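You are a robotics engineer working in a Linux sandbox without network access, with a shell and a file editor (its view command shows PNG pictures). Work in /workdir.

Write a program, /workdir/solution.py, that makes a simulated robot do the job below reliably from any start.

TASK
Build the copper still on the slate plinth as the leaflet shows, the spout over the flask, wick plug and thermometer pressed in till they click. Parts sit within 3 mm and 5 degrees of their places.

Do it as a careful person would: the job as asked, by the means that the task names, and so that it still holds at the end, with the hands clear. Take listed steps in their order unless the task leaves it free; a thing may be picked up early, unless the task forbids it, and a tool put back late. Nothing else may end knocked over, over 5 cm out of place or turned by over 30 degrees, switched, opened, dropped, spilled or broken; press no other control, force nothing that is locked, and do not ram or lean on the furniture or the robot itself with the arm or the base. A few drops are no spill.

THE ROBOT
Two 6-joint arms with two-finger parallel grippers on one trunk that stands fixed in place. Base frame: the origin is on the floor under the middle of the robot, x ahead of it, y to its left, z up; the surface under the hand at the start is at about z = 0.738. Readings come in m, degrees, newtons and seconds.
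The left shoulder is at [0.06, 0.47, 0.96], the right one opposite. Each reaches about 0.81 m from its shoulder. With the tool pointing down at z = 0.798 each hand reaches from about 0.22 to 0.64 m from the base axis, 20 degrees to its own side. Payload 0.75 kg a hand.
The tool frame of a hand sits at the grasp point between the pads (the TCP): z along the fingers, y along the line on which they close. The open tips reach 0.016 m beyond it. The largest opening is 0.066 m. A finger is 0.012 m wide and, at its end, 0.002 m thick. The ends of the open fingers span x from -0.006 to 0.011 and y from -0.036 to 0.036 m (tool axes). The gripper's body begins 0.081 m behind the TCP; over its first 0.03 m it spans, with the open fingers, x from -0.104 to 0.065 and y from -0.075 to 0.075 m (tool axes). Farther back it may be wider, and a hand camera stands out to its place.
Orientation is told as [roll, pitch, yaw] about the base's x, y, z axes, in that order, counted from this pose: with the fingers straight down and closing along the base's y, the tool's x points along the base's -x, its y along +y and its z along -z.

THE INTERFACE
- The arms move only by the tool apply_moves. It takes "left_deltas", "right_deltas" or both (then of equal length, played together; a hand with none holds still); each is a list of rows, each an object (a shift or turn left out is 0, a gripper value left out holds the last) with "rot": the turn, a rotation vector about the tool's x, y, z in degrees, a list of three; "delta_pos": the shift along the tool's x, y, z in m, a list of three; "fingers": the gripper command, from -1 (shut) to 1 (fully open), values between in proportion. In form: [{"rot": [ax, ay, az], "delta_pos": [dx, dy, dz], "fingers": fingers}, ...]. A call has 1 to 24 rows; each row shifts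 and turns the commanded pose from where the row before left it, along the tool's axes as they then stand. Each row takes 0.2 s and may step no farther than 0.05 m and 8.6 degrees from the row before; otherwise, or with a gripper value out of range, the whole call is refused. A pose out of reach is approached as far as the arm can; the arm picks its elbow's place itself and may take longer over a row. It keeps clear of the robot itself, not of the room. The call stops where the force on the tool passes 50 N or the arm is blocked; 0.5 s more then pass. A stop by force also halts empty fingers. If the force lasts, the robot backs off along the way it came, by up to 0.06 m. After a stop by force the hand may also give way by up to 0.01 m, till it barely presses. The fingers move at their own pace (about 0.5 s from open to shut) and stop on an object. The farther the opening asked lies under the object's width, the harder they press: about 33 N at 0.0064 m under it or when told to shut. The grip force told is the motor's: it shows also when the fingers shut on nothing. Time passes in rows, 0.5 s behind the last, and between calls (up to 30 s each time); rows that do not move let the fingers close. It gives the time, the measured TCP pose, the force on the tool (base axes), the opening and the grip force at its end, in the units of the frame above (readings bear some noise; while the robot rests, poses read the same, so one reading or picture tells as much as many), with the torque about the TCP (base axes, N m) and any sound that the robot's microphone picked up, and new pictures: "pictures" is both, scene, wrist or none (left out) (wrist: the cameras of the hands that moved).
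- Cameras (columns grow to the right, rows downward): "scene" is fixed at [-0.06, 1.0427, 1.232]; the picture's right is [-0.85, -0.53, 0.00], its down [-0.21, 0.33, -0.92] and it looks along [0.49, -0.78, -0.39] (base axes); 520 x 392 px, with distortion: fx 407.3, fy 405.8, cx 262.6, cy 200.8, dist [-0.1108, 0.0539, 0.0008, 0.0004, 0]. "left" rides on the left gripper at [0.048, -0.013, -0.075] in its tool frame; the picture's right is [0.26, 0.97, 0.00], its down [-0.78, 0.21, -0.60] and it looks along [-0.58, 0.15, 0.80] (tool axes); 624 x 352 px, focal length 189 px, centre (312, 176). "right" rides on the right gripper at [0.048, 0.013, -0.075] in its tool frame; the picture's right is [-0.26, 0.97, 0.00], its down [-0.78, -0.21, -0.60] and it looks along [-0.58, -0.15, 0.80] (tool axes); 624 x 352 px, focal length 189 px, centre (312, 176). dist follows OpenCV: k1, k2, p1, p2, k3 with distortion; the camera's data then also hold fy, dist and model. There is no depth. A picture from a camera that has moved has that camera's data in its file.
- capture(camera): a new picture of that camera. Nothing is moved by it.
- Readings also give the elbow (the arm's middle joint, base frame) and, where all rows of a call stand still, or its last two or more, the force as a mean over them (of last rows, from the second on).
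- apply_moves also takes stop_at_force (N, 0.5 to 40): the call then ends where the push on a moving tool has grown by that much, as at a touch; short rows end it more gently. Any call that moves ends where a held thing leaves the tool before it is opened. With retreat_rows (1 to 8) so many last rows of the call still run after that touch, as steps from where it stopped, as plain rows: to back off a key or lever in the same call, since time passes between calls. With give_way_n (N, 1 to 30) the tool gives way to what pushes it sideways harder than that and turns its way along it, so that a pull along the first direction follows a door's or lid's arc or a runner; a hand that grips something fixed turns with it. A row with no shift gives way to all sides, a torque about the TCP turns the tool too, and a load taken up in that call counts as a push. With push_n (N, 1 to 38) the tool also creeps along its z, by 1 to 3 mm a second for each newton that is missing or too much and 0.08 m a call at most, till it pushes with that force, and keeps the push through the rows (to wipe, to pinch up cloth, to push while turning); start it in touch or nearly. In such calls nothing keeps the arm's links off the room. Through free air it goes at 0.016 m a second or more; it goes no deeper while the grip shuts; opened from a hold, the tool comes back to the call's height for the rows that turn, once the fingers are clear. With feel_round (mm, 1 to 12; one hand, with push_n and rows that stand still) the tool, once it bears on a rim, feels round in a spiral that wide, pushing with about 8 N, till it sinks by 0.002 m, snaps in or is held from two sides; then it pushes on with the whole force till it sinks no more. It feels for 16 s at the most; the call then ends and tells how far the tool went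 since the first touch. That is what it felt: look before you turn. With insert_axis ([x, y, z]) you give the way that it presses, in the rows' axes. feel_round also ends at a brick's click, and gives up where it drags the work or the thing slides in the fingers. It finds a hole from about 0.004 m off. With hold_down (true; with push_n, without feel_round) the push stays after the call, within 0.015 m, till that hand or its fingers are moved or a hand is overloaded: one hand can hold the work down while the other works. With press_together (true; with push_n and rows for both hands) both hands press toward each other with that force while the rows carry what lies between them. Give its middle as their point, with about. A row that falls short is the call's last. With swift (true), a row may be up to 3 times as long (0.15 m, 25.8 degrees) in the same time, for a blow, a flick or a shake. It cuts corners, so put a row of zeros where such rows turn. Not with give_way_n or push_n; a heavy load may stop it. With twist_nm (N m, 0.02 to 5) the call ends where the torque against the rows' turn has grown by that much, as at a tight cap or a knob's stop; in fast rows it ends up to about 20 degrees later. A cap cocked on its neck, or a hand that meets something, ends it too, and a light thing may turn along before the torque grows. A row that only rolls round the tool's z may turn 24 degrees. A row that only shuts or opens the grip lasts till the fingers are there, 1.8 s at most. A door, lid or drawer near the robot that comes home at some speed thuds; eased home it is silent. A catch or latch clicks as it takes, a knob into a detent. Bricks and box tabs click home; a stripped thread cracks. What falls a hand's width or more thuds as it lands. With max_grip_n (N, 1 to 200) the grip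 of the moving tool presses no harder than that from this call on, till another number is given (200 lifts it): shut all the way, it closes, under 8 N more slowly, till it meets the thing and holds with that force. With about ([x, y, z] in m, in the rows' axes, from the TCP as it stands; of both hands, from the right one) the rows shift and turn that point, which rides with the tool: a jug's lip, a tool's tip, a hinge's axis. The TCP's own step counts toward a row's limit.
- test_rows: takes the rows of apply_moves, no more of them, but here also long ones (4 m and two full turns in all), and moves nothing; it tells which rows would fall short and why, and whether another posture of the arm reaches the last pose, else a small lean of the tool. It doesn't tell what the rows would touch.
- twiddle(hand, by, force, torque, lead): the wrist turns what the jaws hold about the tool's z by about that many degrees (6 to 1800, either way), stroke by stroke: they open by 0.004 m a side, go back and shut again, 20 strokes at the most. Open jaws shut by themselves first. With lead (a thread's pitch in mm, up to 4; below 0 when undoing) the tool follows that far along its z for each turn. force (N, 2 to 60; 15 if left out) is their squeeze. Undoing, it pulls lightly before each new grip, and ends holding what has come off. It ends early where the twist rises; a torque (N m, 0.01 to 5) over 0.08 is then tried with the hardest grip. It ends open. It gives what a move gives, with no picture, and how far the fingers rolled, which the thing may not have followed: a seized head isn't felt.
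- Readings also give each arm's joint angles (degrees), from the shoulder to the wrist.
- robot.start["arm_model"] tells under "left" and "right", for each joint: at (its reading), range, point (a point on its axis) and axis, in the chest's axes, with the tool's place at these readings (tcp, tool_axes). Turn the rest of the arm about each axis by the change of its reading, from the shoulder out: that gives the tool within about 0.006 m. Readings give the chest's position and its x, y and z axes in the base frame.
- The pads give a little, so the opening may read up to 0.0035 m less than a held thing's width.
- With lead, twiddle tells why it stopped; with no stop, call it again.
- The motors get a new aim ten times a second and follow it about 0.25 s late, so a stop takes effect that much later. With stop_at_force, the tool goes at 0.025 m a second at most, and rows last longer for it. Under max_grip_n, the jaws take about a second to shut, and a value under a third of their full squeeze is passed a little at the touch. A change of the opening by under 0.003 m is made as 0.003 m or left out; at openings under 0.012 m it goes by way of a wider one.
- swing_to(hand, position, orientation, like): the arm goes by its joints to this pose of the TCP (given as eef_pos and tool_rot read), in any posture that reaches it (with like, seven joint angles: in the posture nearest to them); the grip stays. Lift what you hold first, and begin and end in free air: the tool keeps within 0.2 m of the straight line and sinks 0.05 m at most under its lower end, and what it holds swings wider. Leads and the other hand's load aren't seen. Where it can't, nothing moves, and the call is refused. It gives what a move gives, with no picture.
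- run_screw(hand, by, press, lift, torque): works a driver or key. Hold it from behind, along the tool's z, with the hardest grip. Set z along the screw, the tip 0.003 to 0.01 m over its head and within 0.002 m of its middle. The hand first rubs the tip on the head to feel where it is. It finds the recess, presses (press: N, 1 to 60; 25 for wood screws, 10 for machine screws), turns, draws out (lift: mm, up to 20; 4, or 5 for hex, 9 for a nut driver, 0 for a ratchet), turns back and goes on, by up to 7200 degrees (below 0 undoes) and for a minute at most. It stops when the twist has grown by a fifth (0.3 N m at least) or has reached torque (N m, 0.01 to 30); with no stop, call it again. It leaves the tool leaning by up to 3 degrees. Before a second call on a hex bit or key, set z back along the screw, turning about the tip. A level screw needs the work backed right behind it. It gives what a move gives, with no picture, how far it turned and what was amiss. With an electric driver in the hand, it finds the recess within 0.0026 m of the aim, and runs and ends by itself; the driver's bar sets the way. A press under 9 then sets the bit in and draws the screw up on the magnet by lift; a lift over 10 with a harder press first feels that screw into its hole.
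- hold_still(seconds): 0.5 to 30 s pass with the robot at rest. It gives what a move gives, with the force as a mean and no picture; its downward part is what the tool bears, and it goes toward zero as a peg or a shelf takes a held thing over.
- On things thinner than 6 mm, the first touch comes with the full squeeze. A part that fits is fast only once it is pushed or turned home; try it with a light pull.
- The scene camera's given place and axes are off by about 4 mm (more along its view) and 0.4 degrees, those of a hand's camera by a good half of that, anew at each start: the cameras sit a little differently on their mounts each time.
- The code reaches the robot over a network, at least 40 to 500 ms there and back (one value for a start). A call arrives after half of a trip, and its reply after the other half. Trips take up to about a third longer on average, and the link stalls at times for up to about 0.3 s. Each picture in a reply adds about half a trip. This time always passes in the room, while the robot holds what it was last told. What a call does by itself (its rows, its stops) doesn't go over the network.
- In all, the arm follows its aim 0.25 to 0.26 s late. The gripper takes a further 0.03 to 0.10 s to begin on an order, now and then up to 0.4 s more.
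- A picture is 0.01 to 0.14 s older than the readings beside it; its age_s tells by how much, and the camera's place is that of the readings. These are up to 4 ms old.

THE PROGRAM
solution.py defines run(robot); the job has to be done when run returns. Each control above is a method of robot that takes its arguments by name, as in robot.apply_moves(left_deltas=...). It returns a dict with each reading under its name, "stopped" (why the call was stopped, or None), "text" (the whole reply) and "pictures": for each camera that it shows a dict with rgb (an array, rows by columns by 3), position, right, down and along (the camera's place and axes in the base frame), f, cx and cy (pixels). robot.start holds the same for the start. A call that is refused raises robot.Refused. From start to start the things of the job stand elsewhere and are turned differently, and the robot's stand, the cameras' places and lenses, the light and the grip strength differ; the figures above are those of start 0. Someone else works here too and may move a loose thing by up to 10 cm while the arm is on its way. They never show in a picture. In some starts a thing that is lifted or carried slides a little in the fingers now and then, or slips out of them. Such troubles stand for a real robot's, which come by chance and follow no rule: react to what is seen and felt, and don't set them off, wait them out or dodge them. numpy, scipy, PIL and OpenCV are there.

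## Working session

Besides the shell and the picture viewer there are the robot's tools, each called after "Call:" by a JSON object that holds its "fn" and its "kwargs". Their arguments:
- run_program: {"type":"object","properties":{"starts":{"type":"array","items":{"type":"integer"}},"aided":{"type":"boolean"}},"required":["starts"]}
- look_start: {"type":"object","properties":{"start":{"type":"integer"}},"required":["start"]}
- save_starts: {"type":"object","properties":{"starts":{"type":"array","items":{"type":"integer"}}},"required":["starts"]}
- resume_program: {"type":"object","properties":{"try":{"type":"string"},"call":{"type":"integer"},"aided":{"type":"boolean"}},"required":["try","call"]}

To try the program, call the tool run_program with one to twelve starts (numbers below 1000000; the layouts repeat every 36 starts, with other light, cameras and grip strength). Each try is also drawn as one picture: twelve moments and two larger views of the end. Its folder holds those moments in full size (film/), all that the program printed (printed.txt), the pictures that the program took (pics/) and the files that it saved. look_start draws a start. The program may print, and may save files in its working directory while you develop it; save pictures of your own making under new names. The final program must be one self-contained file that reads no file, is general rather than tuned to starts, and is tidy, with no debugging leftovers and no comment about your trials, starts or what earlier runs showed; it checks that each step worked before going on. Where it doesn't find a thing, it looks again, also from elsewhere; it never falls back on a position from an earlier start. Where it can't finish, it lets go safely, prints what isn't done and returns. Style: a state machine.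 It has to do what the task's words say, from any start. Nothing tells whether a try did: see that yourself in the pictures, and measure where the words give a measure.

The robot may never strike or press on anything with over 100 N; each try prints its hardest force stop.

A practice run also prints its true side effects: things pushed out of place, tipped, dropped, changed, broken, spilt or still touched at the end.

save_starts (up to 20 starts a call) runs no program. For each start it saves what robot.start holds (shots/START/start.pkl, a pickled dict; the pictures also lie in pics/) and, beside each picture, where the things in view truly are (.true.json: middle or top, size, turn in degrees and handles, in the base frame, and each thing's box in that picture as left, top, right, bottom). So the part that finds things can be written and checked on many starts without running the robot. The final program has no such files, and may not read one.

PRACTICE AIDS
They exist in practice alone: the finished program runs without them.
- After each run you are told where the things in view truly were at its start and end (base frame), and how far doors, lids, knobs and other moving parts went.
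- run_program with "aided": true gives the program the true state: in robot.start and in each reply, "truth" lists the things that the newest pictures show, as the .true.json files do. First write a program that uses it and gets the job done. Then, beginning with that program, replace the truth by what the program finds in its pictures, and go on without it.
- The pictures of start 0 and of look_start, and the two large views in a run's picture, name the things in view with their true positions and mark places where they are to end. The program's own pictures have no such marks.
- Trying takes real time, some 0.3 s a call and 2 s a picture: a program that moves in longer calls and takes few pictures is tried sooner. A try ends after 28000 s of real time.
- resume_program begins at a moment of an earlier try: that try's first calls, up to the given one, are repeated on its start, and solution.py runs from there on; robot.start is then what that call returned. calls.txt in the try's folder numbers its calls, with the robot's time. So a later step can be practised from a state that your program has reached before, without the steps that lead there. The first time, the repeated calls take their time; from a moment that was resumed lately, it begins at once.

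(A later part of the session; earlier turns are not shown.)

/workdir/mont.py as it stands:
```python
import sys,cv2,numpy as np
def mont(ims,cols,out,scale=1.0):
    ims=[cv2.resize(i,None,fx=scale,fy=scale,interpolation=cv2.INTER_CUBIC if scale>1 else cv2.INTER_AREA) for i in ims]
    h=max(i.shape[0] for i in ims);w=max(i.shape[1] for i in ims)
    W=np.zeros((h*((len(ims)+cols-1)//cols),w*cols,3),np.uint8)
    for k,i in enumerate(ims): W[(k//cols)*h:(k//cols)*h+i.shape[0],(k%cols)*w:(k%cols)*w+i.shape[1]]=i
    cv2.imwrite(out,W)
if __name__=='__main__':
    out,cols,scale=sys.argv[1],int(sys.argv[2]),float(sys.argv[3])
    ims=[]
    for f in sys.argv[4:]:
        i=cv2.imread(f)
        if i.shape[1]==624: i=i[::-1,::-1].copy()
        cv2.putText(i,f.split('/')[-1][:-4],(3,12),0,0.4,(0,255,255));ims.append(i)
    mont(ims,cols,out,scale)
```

```bash
cd /workdir && cat src/f_arm.py shp.py par.json lab.py
```

```text
# ---------------------------------------------------------------- the arms

SHOULDER = {"left": np.array([0.06, 0.47, 0.96]), "right": np.array([0.06, -0.47, 0.96])}
UPPER_ARM, FOREARM, HAND = np.array([0.06, 0.0, 0.3]), 0.3, 0.1998
Q_LOW = np.array([-120.0, -60.0, 22.0, -168.0, -98.0, -168.0])
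Q_HIGH = np.array([120.0, 66.0, 165.0, 168.0, 118.0, 168.0])
WIDEST = 0.066


def links(hand, q):
    """Elbow, wrist, tool pose and joint axes for joint angles q (degrees, any leading shape)."""
    waist = rot(2, q[..., 0])
    fore = waist @ rot(1, q[..., 1] + q[..., 2])
    rolled = fore @ rot(2, q[..., 3])
    R = rolled @ rot(1, q[..., 4]) @ rot(2, q[..., 5])
    elbow = SHOULDER[hand] + waist @ rot(1, q[..., 1]) @ UPPER_ARM
    wrist = elbow + FOREARM * fore[..., 2]
    T = np.zeros(q.shape[:-1] + (4, 4))
    T[..., :3, :3], T[..., :3, 3], T[..., 3, 3] = R, wrist + HAND * R[..., 2], 1.0
    axes = np.stack([waist[..., 2], waist[..., 1], waist[..., 1], fore[..., 2], rolled[..., 1], R[..., 2]], -2)
    return elbow, wrist, T, axes


def forward(hand, q):
    return links(hand, q)[2]


def jacobian(hand, q, point=None):
    """Shift of a point on the tool (the TCP if none) and turn of the tool, per degree of each joint."""
    elbow, wrist, T, axes = links(hand, q)
    levers = (T[:3, 3] if point is None else point) - np.array([SHOULDER[hand]] * 2 + [elbow] + [wrist] * 3)
    return np.vstack([np.cross(axes, levers).T, axes.T]) * math.radians(1)


def inverse(hand, T):
    """Joint angles for tool poses, for both ways of the wrist (axis -2); nan where out of reach."""
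    R = T[..., :3, :3]
    w = T[..., :3, 3] - HAND * R[..., 2] - SHOULDER[hand]
    d, upper = np.linalg.norm(w, axis=-1), np.linalg.norm(UPPER_ARM)
    waist = np.degrees(np.arctan2(w[..., 1], w[..., 0]))
    lean = np.arctan2(np.hypot(w[..., 0], w[..., 1]), w[..., 2])
    with np.errstate(invalid="ignore"):
        shoulder = lean - np.arccos((upper ** 2 + d * d - FOREARM ** 2) / (2 * upper * d))
        fore = np.degrees(lean + np.arccos((FOREARM ** 2 + d * d - upper ** 2) / (2 * FOREARM * d)))
    shoulder = np.degrees(shoulder - math.atan2(UPPER_ARM[0], UPPER_ARM[2]))
    M = np.swapaxes(rot(2, waist) @ rot(1, fore), -1, -2) @ R
    first = np.degrees(np.arctan2(M[..., 1, 2], M[..., 0, 2]))
    bend = np.degrees(np.arccos(np.clip(M[..., 2, 2], -1, 1)))
    last = np.degrees(np.arctan2(M[..., 2, 1], -M[..., 2, 0]))
    return np.stack([np.stack([waist, shoulder, fore - shoulder, wrap(first + flip), side * bend, wrap(last + flip)], -1)
                     for side, flip in ((1, 0), (-1, 180))], -2)


def within_limits(q):
    return ((q > Q_LOW) & (q < Q_HIGH)).all(-1)


class Trouble(Exception):
    """A step did not work."""


class Arm:
    """One arm, driven by its joints. They are soft and stick, so the command has to lead them."""

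    def __init__(self, robot, hand):
        self.robot, self.hand = robot, hand
        self.lead = np.array([[0.2, 0.5, 0.6, 0.4, 0.4, 0.4], [-0.2, -1.3, -0.6, -0.4, -0.4, -0.4]])
        self.way = np.zeros(6)
        self.read(robot.start)
        self.aim = self.q.copy()

    def read(self, reply):
        """Takes in the readings; the joint angles are sharpened by the finer reading of the TCP."""
        self.opening = reply[self.hand + "_grip_width"]
        self.force = np.array(reply[self.hand + "_ft_force"])
        angles, side = reply[self.hand + "_joint angles"], -1 if self.hand == "left" else 1
        q = np.array(angles)[[0, 1, 3, 4, 5, 6]] * [side, 1, 1, side, 1, side]
        R = Rotation.from_euler("xyz", reply[self.hand + "_tool_rot"], degrees=True).as_matrix() * [-1, 1, -1]
        T = forward(self.hand, q)
        weight = np.repeat([1 / (0.05 * MM), 1 / math.radians(0.05)], 3)
        J = jacobian(self.hand, q) * weight[:, None]
        miss = np.r_[reply[self.hand + "_eef_pos"] - T[:3, 3], rotvec(R @ T[:3, :3].T)] * weight
        self.q = q + np.linalg.solve(J.T @ J + np.eye(6) / 0.05 ** 2, J.T @ miss)

    def rows(self, aims, pace):
        """Rows that take the command from the present aim through the given ones."""
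        rows, q0 = [], self.aim
        for q1 in aims:
            rough = forward(self.hand, np.linspace(q0, q1, 12))
            length = np.linalg.norm(np.diff(rough[:, :3, 3], axis=0), axis=1).max() * 11
            angle = max(np.linalg.norm(rotvec(a[:3, :3].T @ b[:3, :3])) for a, b in zip(rough, rough[1:])) * 11
            count = math.ceil(max(length / 0.045, math.degrees(angle) / 8, np.abs(q1 - q0).max() / 9, 1e-3) / pace)
            qs = np.linspace(q0, q1, count + 1)
            Ts = forward(self.hand, qs)
            for q, a, b in zip(qs[1:], Ts, Ts[1:]):
                step = inv(a) @ b
                rows.append((q, {"delta_pos": step[:3, 3].tolist(), "rot": np.degrees(rotvec(step)).tolist()}))
            q0 = q1
        return rows

    def command(self, aims, pace=1.0):
        """Sends the command through the aims; gives the text of the replies."""
        rows, text = self.rows(aims, pace), ""
        for i in range(0, len(rows), 24):
            batch = rows[i:i + 24]
            reply = self.robot.apply_moves(**{self.hand + "_deltas": [row for _, row in batch]})
            self.read(reply)
            self.aim = batch[-1][0]
            text += reply["text"]
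            if reply["stopped"] or "out of reach" in reply["text"]:
                self.aim, self.way = self.q.copy(), np.zeros(6)
                raise Trouble(f"the {self.hand} arm fell short ({reply['stopped'] or 'out of reach'})")
        return text

    def follow(self, path, pace=1.0, learn=True):
        """Moves the joints through the path, each command leading its joint by what it needs."""
        aims, aim, way = [], self.aim, self.way.copy()
        q = start = self.q
        for target in path:
            moving = np.abs(target - q) > 0.02
            way = np.where(moving, np.sign(target - q), way)
            aim = np.where(moving, target + np.where(way > 0, *self.lead), aim)
            q = np.where(moving, target, q)
            aims.append(aim)
        text = self.command(aims, pace)
        if learn:
            self.learn(start, way)
        return text

    def learn(self, start, way):
        lead = self.aim - self.q
        for j in np.flatnonzero(way):
            k = int(way[j] < 0)
            if abs(self.q[j] - start[j]) > 0.06 or (lead[j] - self.lead[k, j]) * way[j] > 0:
                self.lead[k, j] = lead[j]
        self.way = way
# parametric shapes for measuring
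COPPER,BRASS,IRON,WOOD,SLATE,GLASS,WHITE,STEEL,BOARD=range(9)
def ring(x,r,t,z0,z1): return Lathe(BRASS,[(r,z0),(r+t,z0),(r+t,z1-.6),(r+t-.6,z1),(r+.6,z1),(r,z1-.6),(r,z0)][:2]+[(r+t,z1),(r,z1),(r,z0)],pose((x*MM,0,0)))
PAR={}
def par(name,**d):
    def deco(f): PAR[name]=(f,d); return f
    return deco
@par('plinth',zt=22,zb=4,x1=-85,x2=35,x3=103,r1=22,r2=25,r3=22,t=4)
def _(zt,zb,x1,x2,x3,r1,r2,r3,t): return Shape(Block(SLATE,(-150,-60,zb),(150,60,zt)),ring(x1,r1,t,zt,27),ring(x2,r2,t,zt,27),ring(x3,r3,t,zt,27))
@par('burner',z1=17,r2=17,z2=22,rn=9,rh=5,r0=21)
def _(z1,r2,z2,rn,rh,r0): return Shape(Lathe(BRASS,[(0,0),(r0,0),(21,z1),(r2,z2),(rn,z2),(rn,28),(rh,28),(rh,16),(0,16)]))
@par('stove',ri=27,z1=8,z2=46,w=5,r0=30,ri0=27)
def _(ri,z1,z2,w,r0,ri0): return Shape(Lathe(IRON,[(ri0,0),(r0,0),(r0,z1),(ri0,z1),(ri0,0)]),Lathe(IRON,[(ri,z2),(30,z2),(30,58),(ri,58),(ri,z2)]),*[Block(IRON,(ri,-w,z1),(29.7,w,z2),pose(rotation=rot(2,a)),edges=(2,)) for a in (45,135,225,315)])
@par('boiler',rs=25.5,zs=8,rb=32,r1=39,z2=34,r3=38,zn=64,rn=26,ri=23.5,zl=67,rl=19)
def _(rs,zs,rb,r1,z2,r3,zn,rn,ri,zl,rl): return Shape(Lathe(COPPER,[(0,0),(rs,0),(rs,zs)]+curve((rb,zs),(r1,19),(42,z2),(r3,50),(rn,zn),pieces=3)+[(rn,80),(ri,80),(ri,zl),(rl,zl),(rl,10),(0,10)]))
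@par('column',rs=22.5,zs=8,ri=23.5,rl=19.5,zl=12)
def _(rs,zs,ri,rl,zl): return Shape(Lathe(COPPER,[(rl,0),(rs,0),(rs,zs),(26,zs),(26,50),(ri,50),(ri,zl),(rl,zl),(rl,0)]))
@par('dome',rs=22.5,zs=8,rb=26,z2=21,r3=24,r4=15,zn=52,rn=8,rh=4.5)
def _(rs,zs,rb,z2,r3,r4,zn,rn,rh): return Shape(Lathe(COPPER,[(0,0),(rs,0),(rs,zs)]+curve((rb,zs),(30,z2),(r3,36),(r4,45),(rn,zn),pieces=3)+[(rn,64),(rh,64),(rh,50),(0,50)]))
@par('sieve',z1=2,rs=3,zk=23,rk=6)
def _(z1,rs,zk,rk): return Shape(Lathe(BRASS,[(0,0),(22.5,0),(22.5,z1),(rs,z1),(rs,zk),(rk,zk),(rk,35),(0,35)]))
@par('pillar',rf=23,zf=8,rw=12,z1=22,z2=58,zt=70,ri=20,zi=73,r1=15,r2=16)
def _(rf,zf,rw,z1,z2,zt,ri,zi,r1,r2): return Shape(Lathe(WOOD,[(0,0),(rf,0),(rf,zf),(r1,z1),(rw,40),(r2,z2),(26,zt),(26,82),(ri,82),(ri,zi),(0,zi)]))
@par('cooler',rs=19,zs=8,ro=29,ri=27,zi=12,zl=79,za=18,zb=16,xb=68,zc=6,xc=72,rp=3)
def _(rs,zs,ro,ri,zi,zl,za,zb,xb,zc,xc,rp): return Shape(Lathe(COPPER,[(0,0),(rs,0),(rs,zs),(ro,zs),(ro,zl),(30.5,zl+1.5),(30.5,83),(ri,83),(ri,zi),(0,zi)]),rod(BRASS,rp,(ro,0,za),(xb,0,zb)),rod(BRASS,rp,(xb,0,zb),(xc,0,zc)))
@par('coil',ro=25,zt=66,zk=76,rk=8,rh=4.5,rb=26,ri=19)
def _(ro,zt,zk,rk,rh,rb,ri): return Shape(Lathe(COPPER,[(ri,0),(rb,0),(rb,3),(ro,3.1),(ro,zt),(ri,zt),(ri,0)]),Lathe(BRASS,[(0,zk),(rk,zk),(rk,94),(rh,94),(rh,80),(0,80)]))
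@par('flask',z1=8,r2=16,rn=10,zn=46,rt=10.5,r0=20.5)
def _(z1,r2,rn,zn,rt,r0): return Shape(Lathe(GLASS,[(0,0),(r0,0),(21,z1),(r2,26),(rn,zn),(rt,62),(0,62)]))
@par('thermometer',rs=3.5,zs=14)
def _(rs,zs): return Shape(Lathe(STEEL,[(0,0),(rs,0),(rs,zs),(16,zs),(16,27),(0,27)]))
@par('wick',rs=5,z1=8,z2=18,rw=3)
def _(rs,z1,z2,rw): return Shape(Lathe(BRASS,[(0,0),(rs,0),(rs,z1),(9.5,z1),(9.5,z2),(0,z2)]),Lathe(WHITE,[(0,z2),(rw,z2),(rw,26),(0,26)]))
@par('pipe',zh=54,rh=3.6,zt=65,rt=5.5,x1=42,z1=65,x2=104,z2=50,z3=22,zc=12,rc=8,rs=4,xe=120,zs=42,rf=6.2,xf=18)
def _(zh,rh,zt,rt,x1,z1,x2,z2,z3,zc,rc,rs,xe,zs,rf,xf): return Shape(Lathe(BRASS,[(0,zs),(rs,zs),(rs,zh),(9,zh),(9,82),(rh,82),(rh,68),(0,68)]),rod(BRASS,rf,(8,0,zt),(xf,0,zt)),rod(COPPER,rt,(xf,0,zt),(x1,0,z1)),rod(COPPER,rt,(x1,0,z1),(x2,0,z2)),rod(COPPER,rt,(x2,0,z2),(xe,0,z3)),
    Lathe(BRASS,[(0,0),(rs,0),(rs,zc),(rc,zc),(rc,z3),(0,z3)],pose((xe*MM,0,0))))
@par('holder',zb=8,xp=-60,yp=25,rp=9,xs=60,zs=24,rs=10,xa=-35,ya=-22,xb=30,za=20,ra=10,rh=4.6)
def _(zb,xp,yp,rp,xs,zs,rs,xa,ya,xb,za,ra,rh):
    sock=lambda x,y,r,z: Lathe(BOARD,[(r,zb),(r,z),(rh,z),(rh,z-10),(0,z-10)],pose((x*MM,y*MM,0)))
    return Shape(Block(BOARD,(-100,-50,0),(100,50,zb)),sock(xp,yp,rp,66),sock(xs,yp,rs,zs),sock(xa,ya,ra,za),sock(xb,ya,ra,za))
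NAME={'slate plinth':'plinth','brass burner':'burner','black stove ring':'stove','copper boiler':'boiler','brass sieve':'sieve','copper column':'column','onion dome':'dome','wooden pillar':'pillar','copper cooler':'cooler','cooling coil':'coil','receiving flask':'flask','swan neck pipe':'pipe','wick plug':'wick','round thermometer':'thermometer','pipe holder':'holder','leaflet':'leaflet'}
{"plinth": {"zt": 21.76, "zb": 5.98, "x1": -85.39, "x2": 34.95, "x3": 107.63, "r1": 21.54, "r2": 23.94, "r3": 20.89, "t": 5.02}, "burner": {"z1": 18.54, "r2": 18.36, "z2": 23.45, "rn": 9.37, "rh": 6.09, "r0": 20.11}, "stove": {"ri": 27.48, "z1": 9.79, "z2": 44.75, "w": 5.66, "r0": 29.28, "ri0": 28.71}, "boiler": {"rs": 24.14, "zs": 4.65, "rb": 30.22, "r1": 39.92, "z2": 33.53, "r3": 36.56, "zn": 60.38, "rn": 26.25, "ri": 24.74, "zl": 59.9, "rl": 19.39}, "column": {"rs": 22.68, "zs": 9.6, "ri": 24.16, "rl": 20.34, "zl": 11.21}, "dome": {"rs": 23.17, "zs": 8.15, "rb": 25.38, "z2": 22.39, "r3": 25.41, "r4": 13.01, "zn": 50.8, "rn": 9.18, "rh": 4.98}, "sieve": {"z1": 2.66, "rs": 2.78, "zk": 22.78, "rk": 6.14}, "pillar": {"rf": 23.92, "zf": 8.88, "rw": 13.84, "z1": 19.9, "z2": 60.65, "zt": 70.42, "ri": 20.83, "zi": 74.48, "r1": 13.85, "r2": 13.75}, "cooler": {"rs": 19.0, "zs": 9.06, "ro": 29.6, "ri": 27.87, "zi": 12.81, "zl": 79.88, "za": 20.65, "zb": 17.93, "xb": 70.27, "zc": 6.34, "xc": 72.45, "rp": 2.53}, "coil": {"ro": 25.7, "zt": 60.09, "zk": 77.58, "rk": 9.06, "rh": 5.55, "rb": 25.4, "ri": 21.49}, "flask": {"z1": 9.26, "r2": 17.51, "rn": 11.26, "zn": 42.42, "rt": 12.48, "r0": 20.58}, "thermometer": {"rs": 3.36, "zs": 13.86}, "wick": {"rs": 5.0, "z1": 8.0, "z2": 18.0, "rw": 3.0}, "pipe": {"zh": 54.02, "rh": 3.9, "zt": 62.22, "rt": 5.76, "x1": 49.72, "z1": 66.15, "x2": 106.82, "z2": 50.44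, "z3": 20.23, "zc": 11.47, "rc": 7.12, "rs": 4.0, "xe": 118.41, "zs": 42.0, "rf": 6.29, "xf": 16.8}, "holder": {"zb": 6.04, "xp": -59.83, "yp": 25.0, "rp": 9.81, "xs": 59.76, "zs": 21.13, "rs": 9.9, "xa": -33.62, "ya": -25.52, "xb": 33.6, "za": 18.99, "ra": 5.42, "rh": 4.9}}import pickle,json,glob,time,sys
for f in sorted(glob.glob('/workdir/src/[abde]_*.py')): exec(open(f).read())
exec(open('/workdir/shp.py').read())
from mont import mont
np.set_printoptions(precision=2,suppress=True,linewidth=170)
import os
if os.path.exists('/workdir/par.json'):
    for n,d in json.load(open('/workdir/par.json')).items():
        if n in PAR: PAR[n][1].update({k:v for k,v in d.items() if k in PAR[n][1]})
SHAPES={n:f(**d) for n,(f,d) in PAR.items()}
def tool(r,h): return pose(r[h+'_eef_pos'],Rotation.from_euler('xyz',r[h+'_tool_rot'],degrees=True).as_matrix()@np.diag([-1.,1,-1]))
MOUNT={'left':pose([.0473,-.0127,-.0754],Rotation.from_matrix(np.array([[.2558,.9667,0],[-.7757,.2052,-.5968],[-.577,.1528,.8023]]).T).as_matrix()),
     'right':pose([.0482,.0129,-.074],Rotation.from_matrix(np.array([[-.2559,.9667,0],[-.7757,-.2053,-.5967],[-.5769,-.1527,.8024]]).T).as_matrix())}
def views(L):
    last=None
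    for i,(n,k,r) in enumerate(L):
        if 'left_eef_pos' in r: last=r
        for h,p in r.get('pictures',{}).items():
            if h!='scene': yield i,h,r,last
def mkview(h,r,last):
    p=r['pictures'][h]; C=pose(p['position'],Rotation.from_matrix(np.c_[p['right'],p['down'],p['along']]).as_matrix())
    return View(p,C,MOUNT[h],last[h+'_grip_width'])
def tbody(t):
    n=NAME.get(t['name']); 
    if n not in SHAPES or t['tilt']>2: return None
    c=np.array(t['centre']); R=rot(2,t['yaw']); c[2]=t['foot_top_z'][0]
    if n=='cooler': c-=R[:,0]*0.0225
    if n=='pipe': c-=R[:,0]*0.0595
    return Body(n,SHAPES[n],pose(c,R))
def draw(v,bodies,k=3,box=None,gamma=.75,flip=True,label=''):
    im=cv2.resize((255*(v.rgb[:,:,::-1]/255.)**gamma).astype(np.uint8),None,fx=k,fy=k,interpolation=cv2.INTER_CUBIC); al=[]
    for b in bodies:
        e=Edges(v,b,[o for o in bodies if o is not b]); s=e.support(v); al.append(e.uv)
        for (x,y),q in zip((e.uv+.5)*k-.5,s): cv2.circle(im,(int(round(x)),int(round(y))),1 if k>2 else 0,(255,255,0) if q>.4 else (255,0,255),-1)
    if box=='auto' and len(al[0]):
        c=(al[0].min(0)+al[0].max(0))/2; r=(al[0].max(0)-al[0].min(0)).max()/2*1.15+4
        im=cv2.getRectSubPix(im,(int(2*r*k),int(2*r*k)),tuple((c+.5)*k)); im=cv2.resize(im,(480,480),interpolation=cv2.INTER_LINEAR)
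    if flip: im=im[::-1,::-1].copy()
    cv2.putText(im,label,(3,14),0,.5,(0,255,255))
    return im
def locate_cam(v,bodies,tcp,sh=.012,lean=4):
    rng=np.random.default_rng(0)
    common=Group(bodies,information(sh*1.5,lean*1.5),tcp)
    def moved(st): return [b.at(nudged(b.T,st,tcp)) for b in bodies]
    E=[Edges(v,b,[o for o in bodies if o is not b],cell=4) for b in bodies]
    if sum(map(len,E))<30: return None
    sd=np.r_[[sh]*3,[np.radians(lean)]*3]
    S=rng.normal(size=(6000,6))*sd
    for sg,f in ((5,.3),(3,.15),(2,.07),(1.2,.03)):
        sc=scan(v,E,S,tcp,sg); top=S[np.argsort(-sc)[:60]]
        S=np.repeat(top,40,0); S[1::2]+=rng.normal(size=S[1::2].shape)*sd*f; S[2::4]+=rng.normal(size=S[2::4].shape)*sd*f*.5
    best=None
    for st in top[[0,8,20,45]]:
        common.step=st.copy()
        gs=[Group([b],information(.0007,.05,.5 if b.name in('plinth','cooler','stove') else .01,height=.0002)) for b in bodies]
        C=fit(v,gs,common=common)
        bs=[b.at(nudged(b.T,common.step,tcp)) for g in gs for b in g.bodies]
        sup=np.concatenate([Edges(v,b,[o for o in bs if o is not b]).support(v) for b in bs])
        if len(sup) and (best is None or sup.sum()>best[0]): best=(sup.sum(),len(sup),common.step.copy(),bs,np.sqrt(np.diag(C))[-6:])
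    return best
```

```bash
cd /workdir && cat ba.py ba1.py t9.py exp/logbot.py lay.py show.py; ls exp runs v | head -100
```

```text
# bundle adjustment of shapes, part poses and cameras
from lab import *
from scipy.spatial import cKDTree
import scipy.linalg as sl
def params():
    return [(n,k) for n,(f,d) in PAR.items() for k in d]
class BA:
    def __init__(s): s.V=[]; s.B={}; s.cam={}
    def add_body(s,key,body,prior): 
        if key not in s.B: s.B[key]=dict(b=body,step=np.zeros(6),prior=prior)
    def add_view(s,key,v,tcp,step,keys,prior=None):
        s.V.append(dict(key=key,v=v,C=v.camera.copy(),tcp=tcp,step=step.copy(),keys=keys,prior=information(.02,8) if prior is None else prior)); s.cam.setdefault((key[0],key[2]),np.zeros(1))
    def body(s,k):
        e=s.B[k]; b=e['b']; return Body(b.name,SHAPES[b.name],nudged(b.T,e['step'],b.T[:3,3]))
    def setcam(s,w):
        w['v'].camera=inv(nudged(np.eye(4),w['step'],w['tcp']))@w['C']; w['v'].f=188.9*(1+s.cam[w['key'][0],w['key'][2]][0])
    def iterate(s,reach,shape=True,fscale=.004,fixed=()):
        P=params() if shape else []; P=[p for p in P if p not in fixed and p[0] not in fixed]; pi={p:i for i,p in enumerate(P)}
        pert={}
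        for n,k in P:
            f,d=PAR[n]; pert[n,k]=f(**{**d,k:d[k]+.15})
        bi={k:len(P)+6*i for i,k in enumerate(s.B)}; o=len(P)+6*len(s.B); ci={k:o+i for i,k in enumerate(s.cam)}; o+=len(ci); N=o+6*len(s.V)
        data=[]
        for vi,w in enumerate(s.V):
            s.setcam(w); v=w['v']; bs=[s.body(k) for k in w['keys']]; eye=v.camera[:3,3]; piv=w['tcp']; M=nudged(np.eye(4),w['step'],piv)
            for k,b in zip(w['keys'],bs):
                e=Edges(v,b,[x for x in bs if x is not b],cell=2)
                if len(e)<8: continue
                off,wt=e.peaks(v,reach); sup=e.support(v).mean()
                if sup<.15: continue
                dist=np.linalg.norm(b.middle-eye)
                pts=apply(M,e.points); ac=e.across@M[:3,:3].T
                cols=list(range(bi[k],bi[k]+6))+list(range(o+6*vi,o+6*vi+6))+[ci[w['key'][0],w['key'][2]]]
                J=[e.jacobian(b.T[:3,3]),e.gain[:,None]*np.c_[ac,np.cross(pts-piv-w['step'][:3],ac)],((e.uv-v.centre)*e.normal).sum(1)[:,None]]
                if dist<(.24 if b.name not in('plinth','holder') else .4):
                    le=apply(inv(b.T),eye); lp=apply(inv(b.T),e.points); la=e.across@b.T[:3,:3]
                    for p in P:
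                        if p[0]!=b.name: continue
                        q,qa,_=pert[p].outline(le); d,j=cKDTree(np.c_[q,qa*.0015]).query(np.c_[lp,la*.0015])
                        g=((q[j]-lp)*(la+qa[j])/2).sum(1)/.15; g[(d>.0012)|(np.abs(g)>.002)]=0
                        J.append((g*e.gain)[:,None]); cols.append(pi[p])
                data.append((np.array(cols),np.hstack(J),off,wt))
        H0=np.zeros((N,N)); g0=np.zeros(N)
        for p,i in pi.items(): H0[i,i]=1/1.0**2
        for k,e in s.B.items(): sl_=slice(bi[k],bi[k]+6); H0[sl_,sl_]=e['prior']; g0[sl_]=-e['prior']@e['step']
        for k,i in ci.items(): H0[i,i]=1/fscale**2; g0[i]=-s.cam[k][0]/fscale**2
        for vi,w in enumerate(s.V): sl_=slice(o+6*vi,o+6*vi+6); H0[sl_,sl_]=w['prior']; g0[sl_]=-w['prior']@w['step']
        dx=np.zeros(N)
        for sigma in np.geomspace(.55*reach,.22*reach,4):
            H=H0.copy(); g=g0.copy(); sw=se=0
            for cols,J,off,wt in data:
                miss=off-(J@dx[cols])[:,None]; w=wt*np.exp(-.5*(miss/sigma)**2); w/=w.sum(1,keepdims=True)+.15; sw+=w.sum(); se+=(w*miss**2).sum(); w/=3*max(sigma,.7)**2
                H[np.ix_(cols,cols)]+=J.T@(J*w.sum(1)[:,None]); g[cols]+=J.T@(w*off).sum(1)
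            c=sl.cho_factor(H); dx=sl.cho_solve(c,g)
        s.sd={p:x for p,x in zip(P,np.sqrt(np.diag(sl.cho_solve(c,np.eye(N)[:,:len(P)])[:len(P)])))}
        for (n,k),i in pi.items(): PAR[n][1][k]=round(PAR[n][1][k]+float(np.clip(dx[i],-2,2)),2)
        for n,(f,d) in PAR.items(): SHAPES[n]=f(**d)
        def comp(st,d): return np.r_[st[:3]+d[:3],cv2.Rodrigues(turn(d[3:])@turn(st[3:]))[0].ravel()]
        for k,e in s.B.items(): e['step']=comp(e['step'],dx[bi[k]:bi[k]+6])
        for k,i in ci.items(): s.cam[k]+=dx[i]
        for vi,w in enumerate(s.V): w['step']=comp(w['step'],dx[o+6*vi:o+6*vi+6]); s.setcam(w)
        print('reach',reach,'weight',int(sw),'rms',round(np.sqrt(se/sw),3),flush=True)
    def report(s):
        for n,(f,d) in PAR.items(): print(n,' '.join(f"{k}={v:.1f}"+('?' if s.sd.get((n,k),9)>.3 else '') for k,v in d.items()))
        print({k:round(float(v[0]),4) for k,v in s.cam.items()})
        json.dump({n:d for n,(f,d) in PAR.items()},open('par.json','w'))
    def show(s,items,cols=4,out='v/m.png'):
        ims=[]
        for run,i,name in items:
            w=[w for w in s.V if w['key'][1]==i and w['key'][0].startswith(run)][0]; bs=sorted([s.body(k) for k in w['keys']],key=lambda b:b.name!=name)
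            ims.append(draw(w['v'],bs,k=5,box='auto',label=f'{i}'))
        mont(ims,cols,out,.85)
from ba import *
A=BA(); meta={}
for run in ('010_start30','005_start4','007_start7'):
    L=pickle.load(open(f'runs/{run}/log.pkl','rb')); R=pickle.load(open(f'ba0_{run}.pkl','rb'))
    for i,h,r,last in views(L):
        e=R.get((run,i,h))
        if not e or (e['s']<200 and i not in(47,198,319)) or (e['s']/e['n']<.4 and i not in(47,198,319)): continue
        keys=[]
        for t in e['T']:
            b=tbody(t)
            if b is None: continue
            k=(run,b.name,tuple(t['centre']),t['yaw']); keys.append(k)
            A.add_body(k,b,information(.0005,.05,{'plinth':.4,'cooler':.5,'stove':.5,'pipe':.4,'holder':.4}.get(b.name,.01),height=.0003))
        A.add_view((run,i,h),mkview(h,r,last),tool(last,h)[:3,3],e['step'],keys); meta[run,i,h]={k:v for k,v in last.items() if k not in('pictures','truth','text')}
    del L
print(len(A.V),len(A.B))
A.iterate(4,False)
for r in (6,5,4,3,3,2.5): A.iterate(r)
A.report()
pickle.dump([(w['key'],w['v'].camera,w['C'],w['step'],meta[w['key']]) for w in A.V],open('ba1_cams.pkl','wb'))
A.show([('010',i,n) for i,n in ((16,'stove'),(47,'burner'),(75,'boiler'),(106,'column'),(137,'dome'),(165,'sieve'),(198,'flask'),(229,'pillar'),(257,'coil'),(282,'cooler'),(319,'thermometer'),(350,'pipe'),(344,'holder'),(223,'pipe'))]+[('005',27,'holder'),('005',21,'plinth')])
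from lab import *
ims=[]
for s,h in (('30','left'),('3','left'),('12','right')):
    S=pickle.load(open(f'shots/{s}/start.pkl','rb')); v=mkview(h,S,S); k=4
    im=cv2.resize((255*(v.rgb[:,:,::-1]/255.)**.55).astype(np.uint8),None,fx=k,fy=k,interpolation=cv2.INTER_CUBIC)
    for pts in finger_points(FINGER_BLADE,.066):
        for j,p in enumerate(v.pixels(apply(inv(MOUNT[h]),pts))):
            c=tuple(np.round((p+.5)*k-.5).astype(int)); cv2.circle(im,c,2,(0,255,255),-1); cv2.putText(im,str(j),c,0,.6,(0,255,255))
    im=im[100*k:270*k,110*k:514*k].copy()
    for x in range(120,514,20): cv2.putText(im,str(x),((x-110)*k-12,12),0,.4,(255,255,0)); cv2.line(im,((x-110)*k+2,14),((x-110)*k+2,22),(255,255,0))
    for y in range(110,270,20): cv2.putText(im,str(y),(0,(y-100)*k+6),0,.4,(255,255,0))
    ims.append(im)
mont(ims,1,'v/m.png',1)


class Logged:
    def __init__(s, robot):
        s.r = robot; s.start = robot.start; s.Refused = robot.Refused; s.log = [('start', None, robot.start)]; s.notes = []
    def __getattr__(s, name):
        def f(**k):
            r = getattr(s.r, name)(**k); s.log.append((name, k, r)); return r
        return f
    def save(s):
        import pickle
        pickle.dump(s.log, open('log.pkl', 'wb')); pickle.dump(s.notes, open('notes.pkl', 'wb'))
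np.set_printoptions(precision=2, suppress=True, linewidth=170)
import json,glob,numpy as np
def layout(s):
    T={}
    for f in glob.glob(f'/workdir/shots/{s}/pics/*.true.json'):
        for t in json.load(open(f))['things']: T[t['name']]=t
    return T
import pickle,cv2,numpy as np,sys
from mont import mont
def show(log,idx,cols=4,scale=1.0,crop=None,out='v/m.png',gamma=1.0):
    L=pickle.load(open(log,'rb')); ims=[]
    for i in idx:
        for c,p in L[i][2].get('pictures',{}).items():
            im=p['rgb'][::-1,::-1,::-1]
            if crop: im=im[crop[1]:crop[3],crop[0]:crop[2]]
            im=(255*(im/255.)**gamma).astype(np.uint8).copy(); cv2.putText(im,str(i),(3,12),0,0.4,(0,255,255)); ims.append(im)
    mont(ims,cols,out,scale)
exp:
arm2.py
base.py
e1.py
e2.py
e3.py
e4.py
e5.py
kin.py
logbot.py

runs:
003_start2
004_start4
005_start4
007_start7
008_start27
009_start30
010_start30
011_start30
012_start30

v:
layouts.png
m.png
m1.png
m2.png
scenes0.png
scenes1.png
scenes2.png
```

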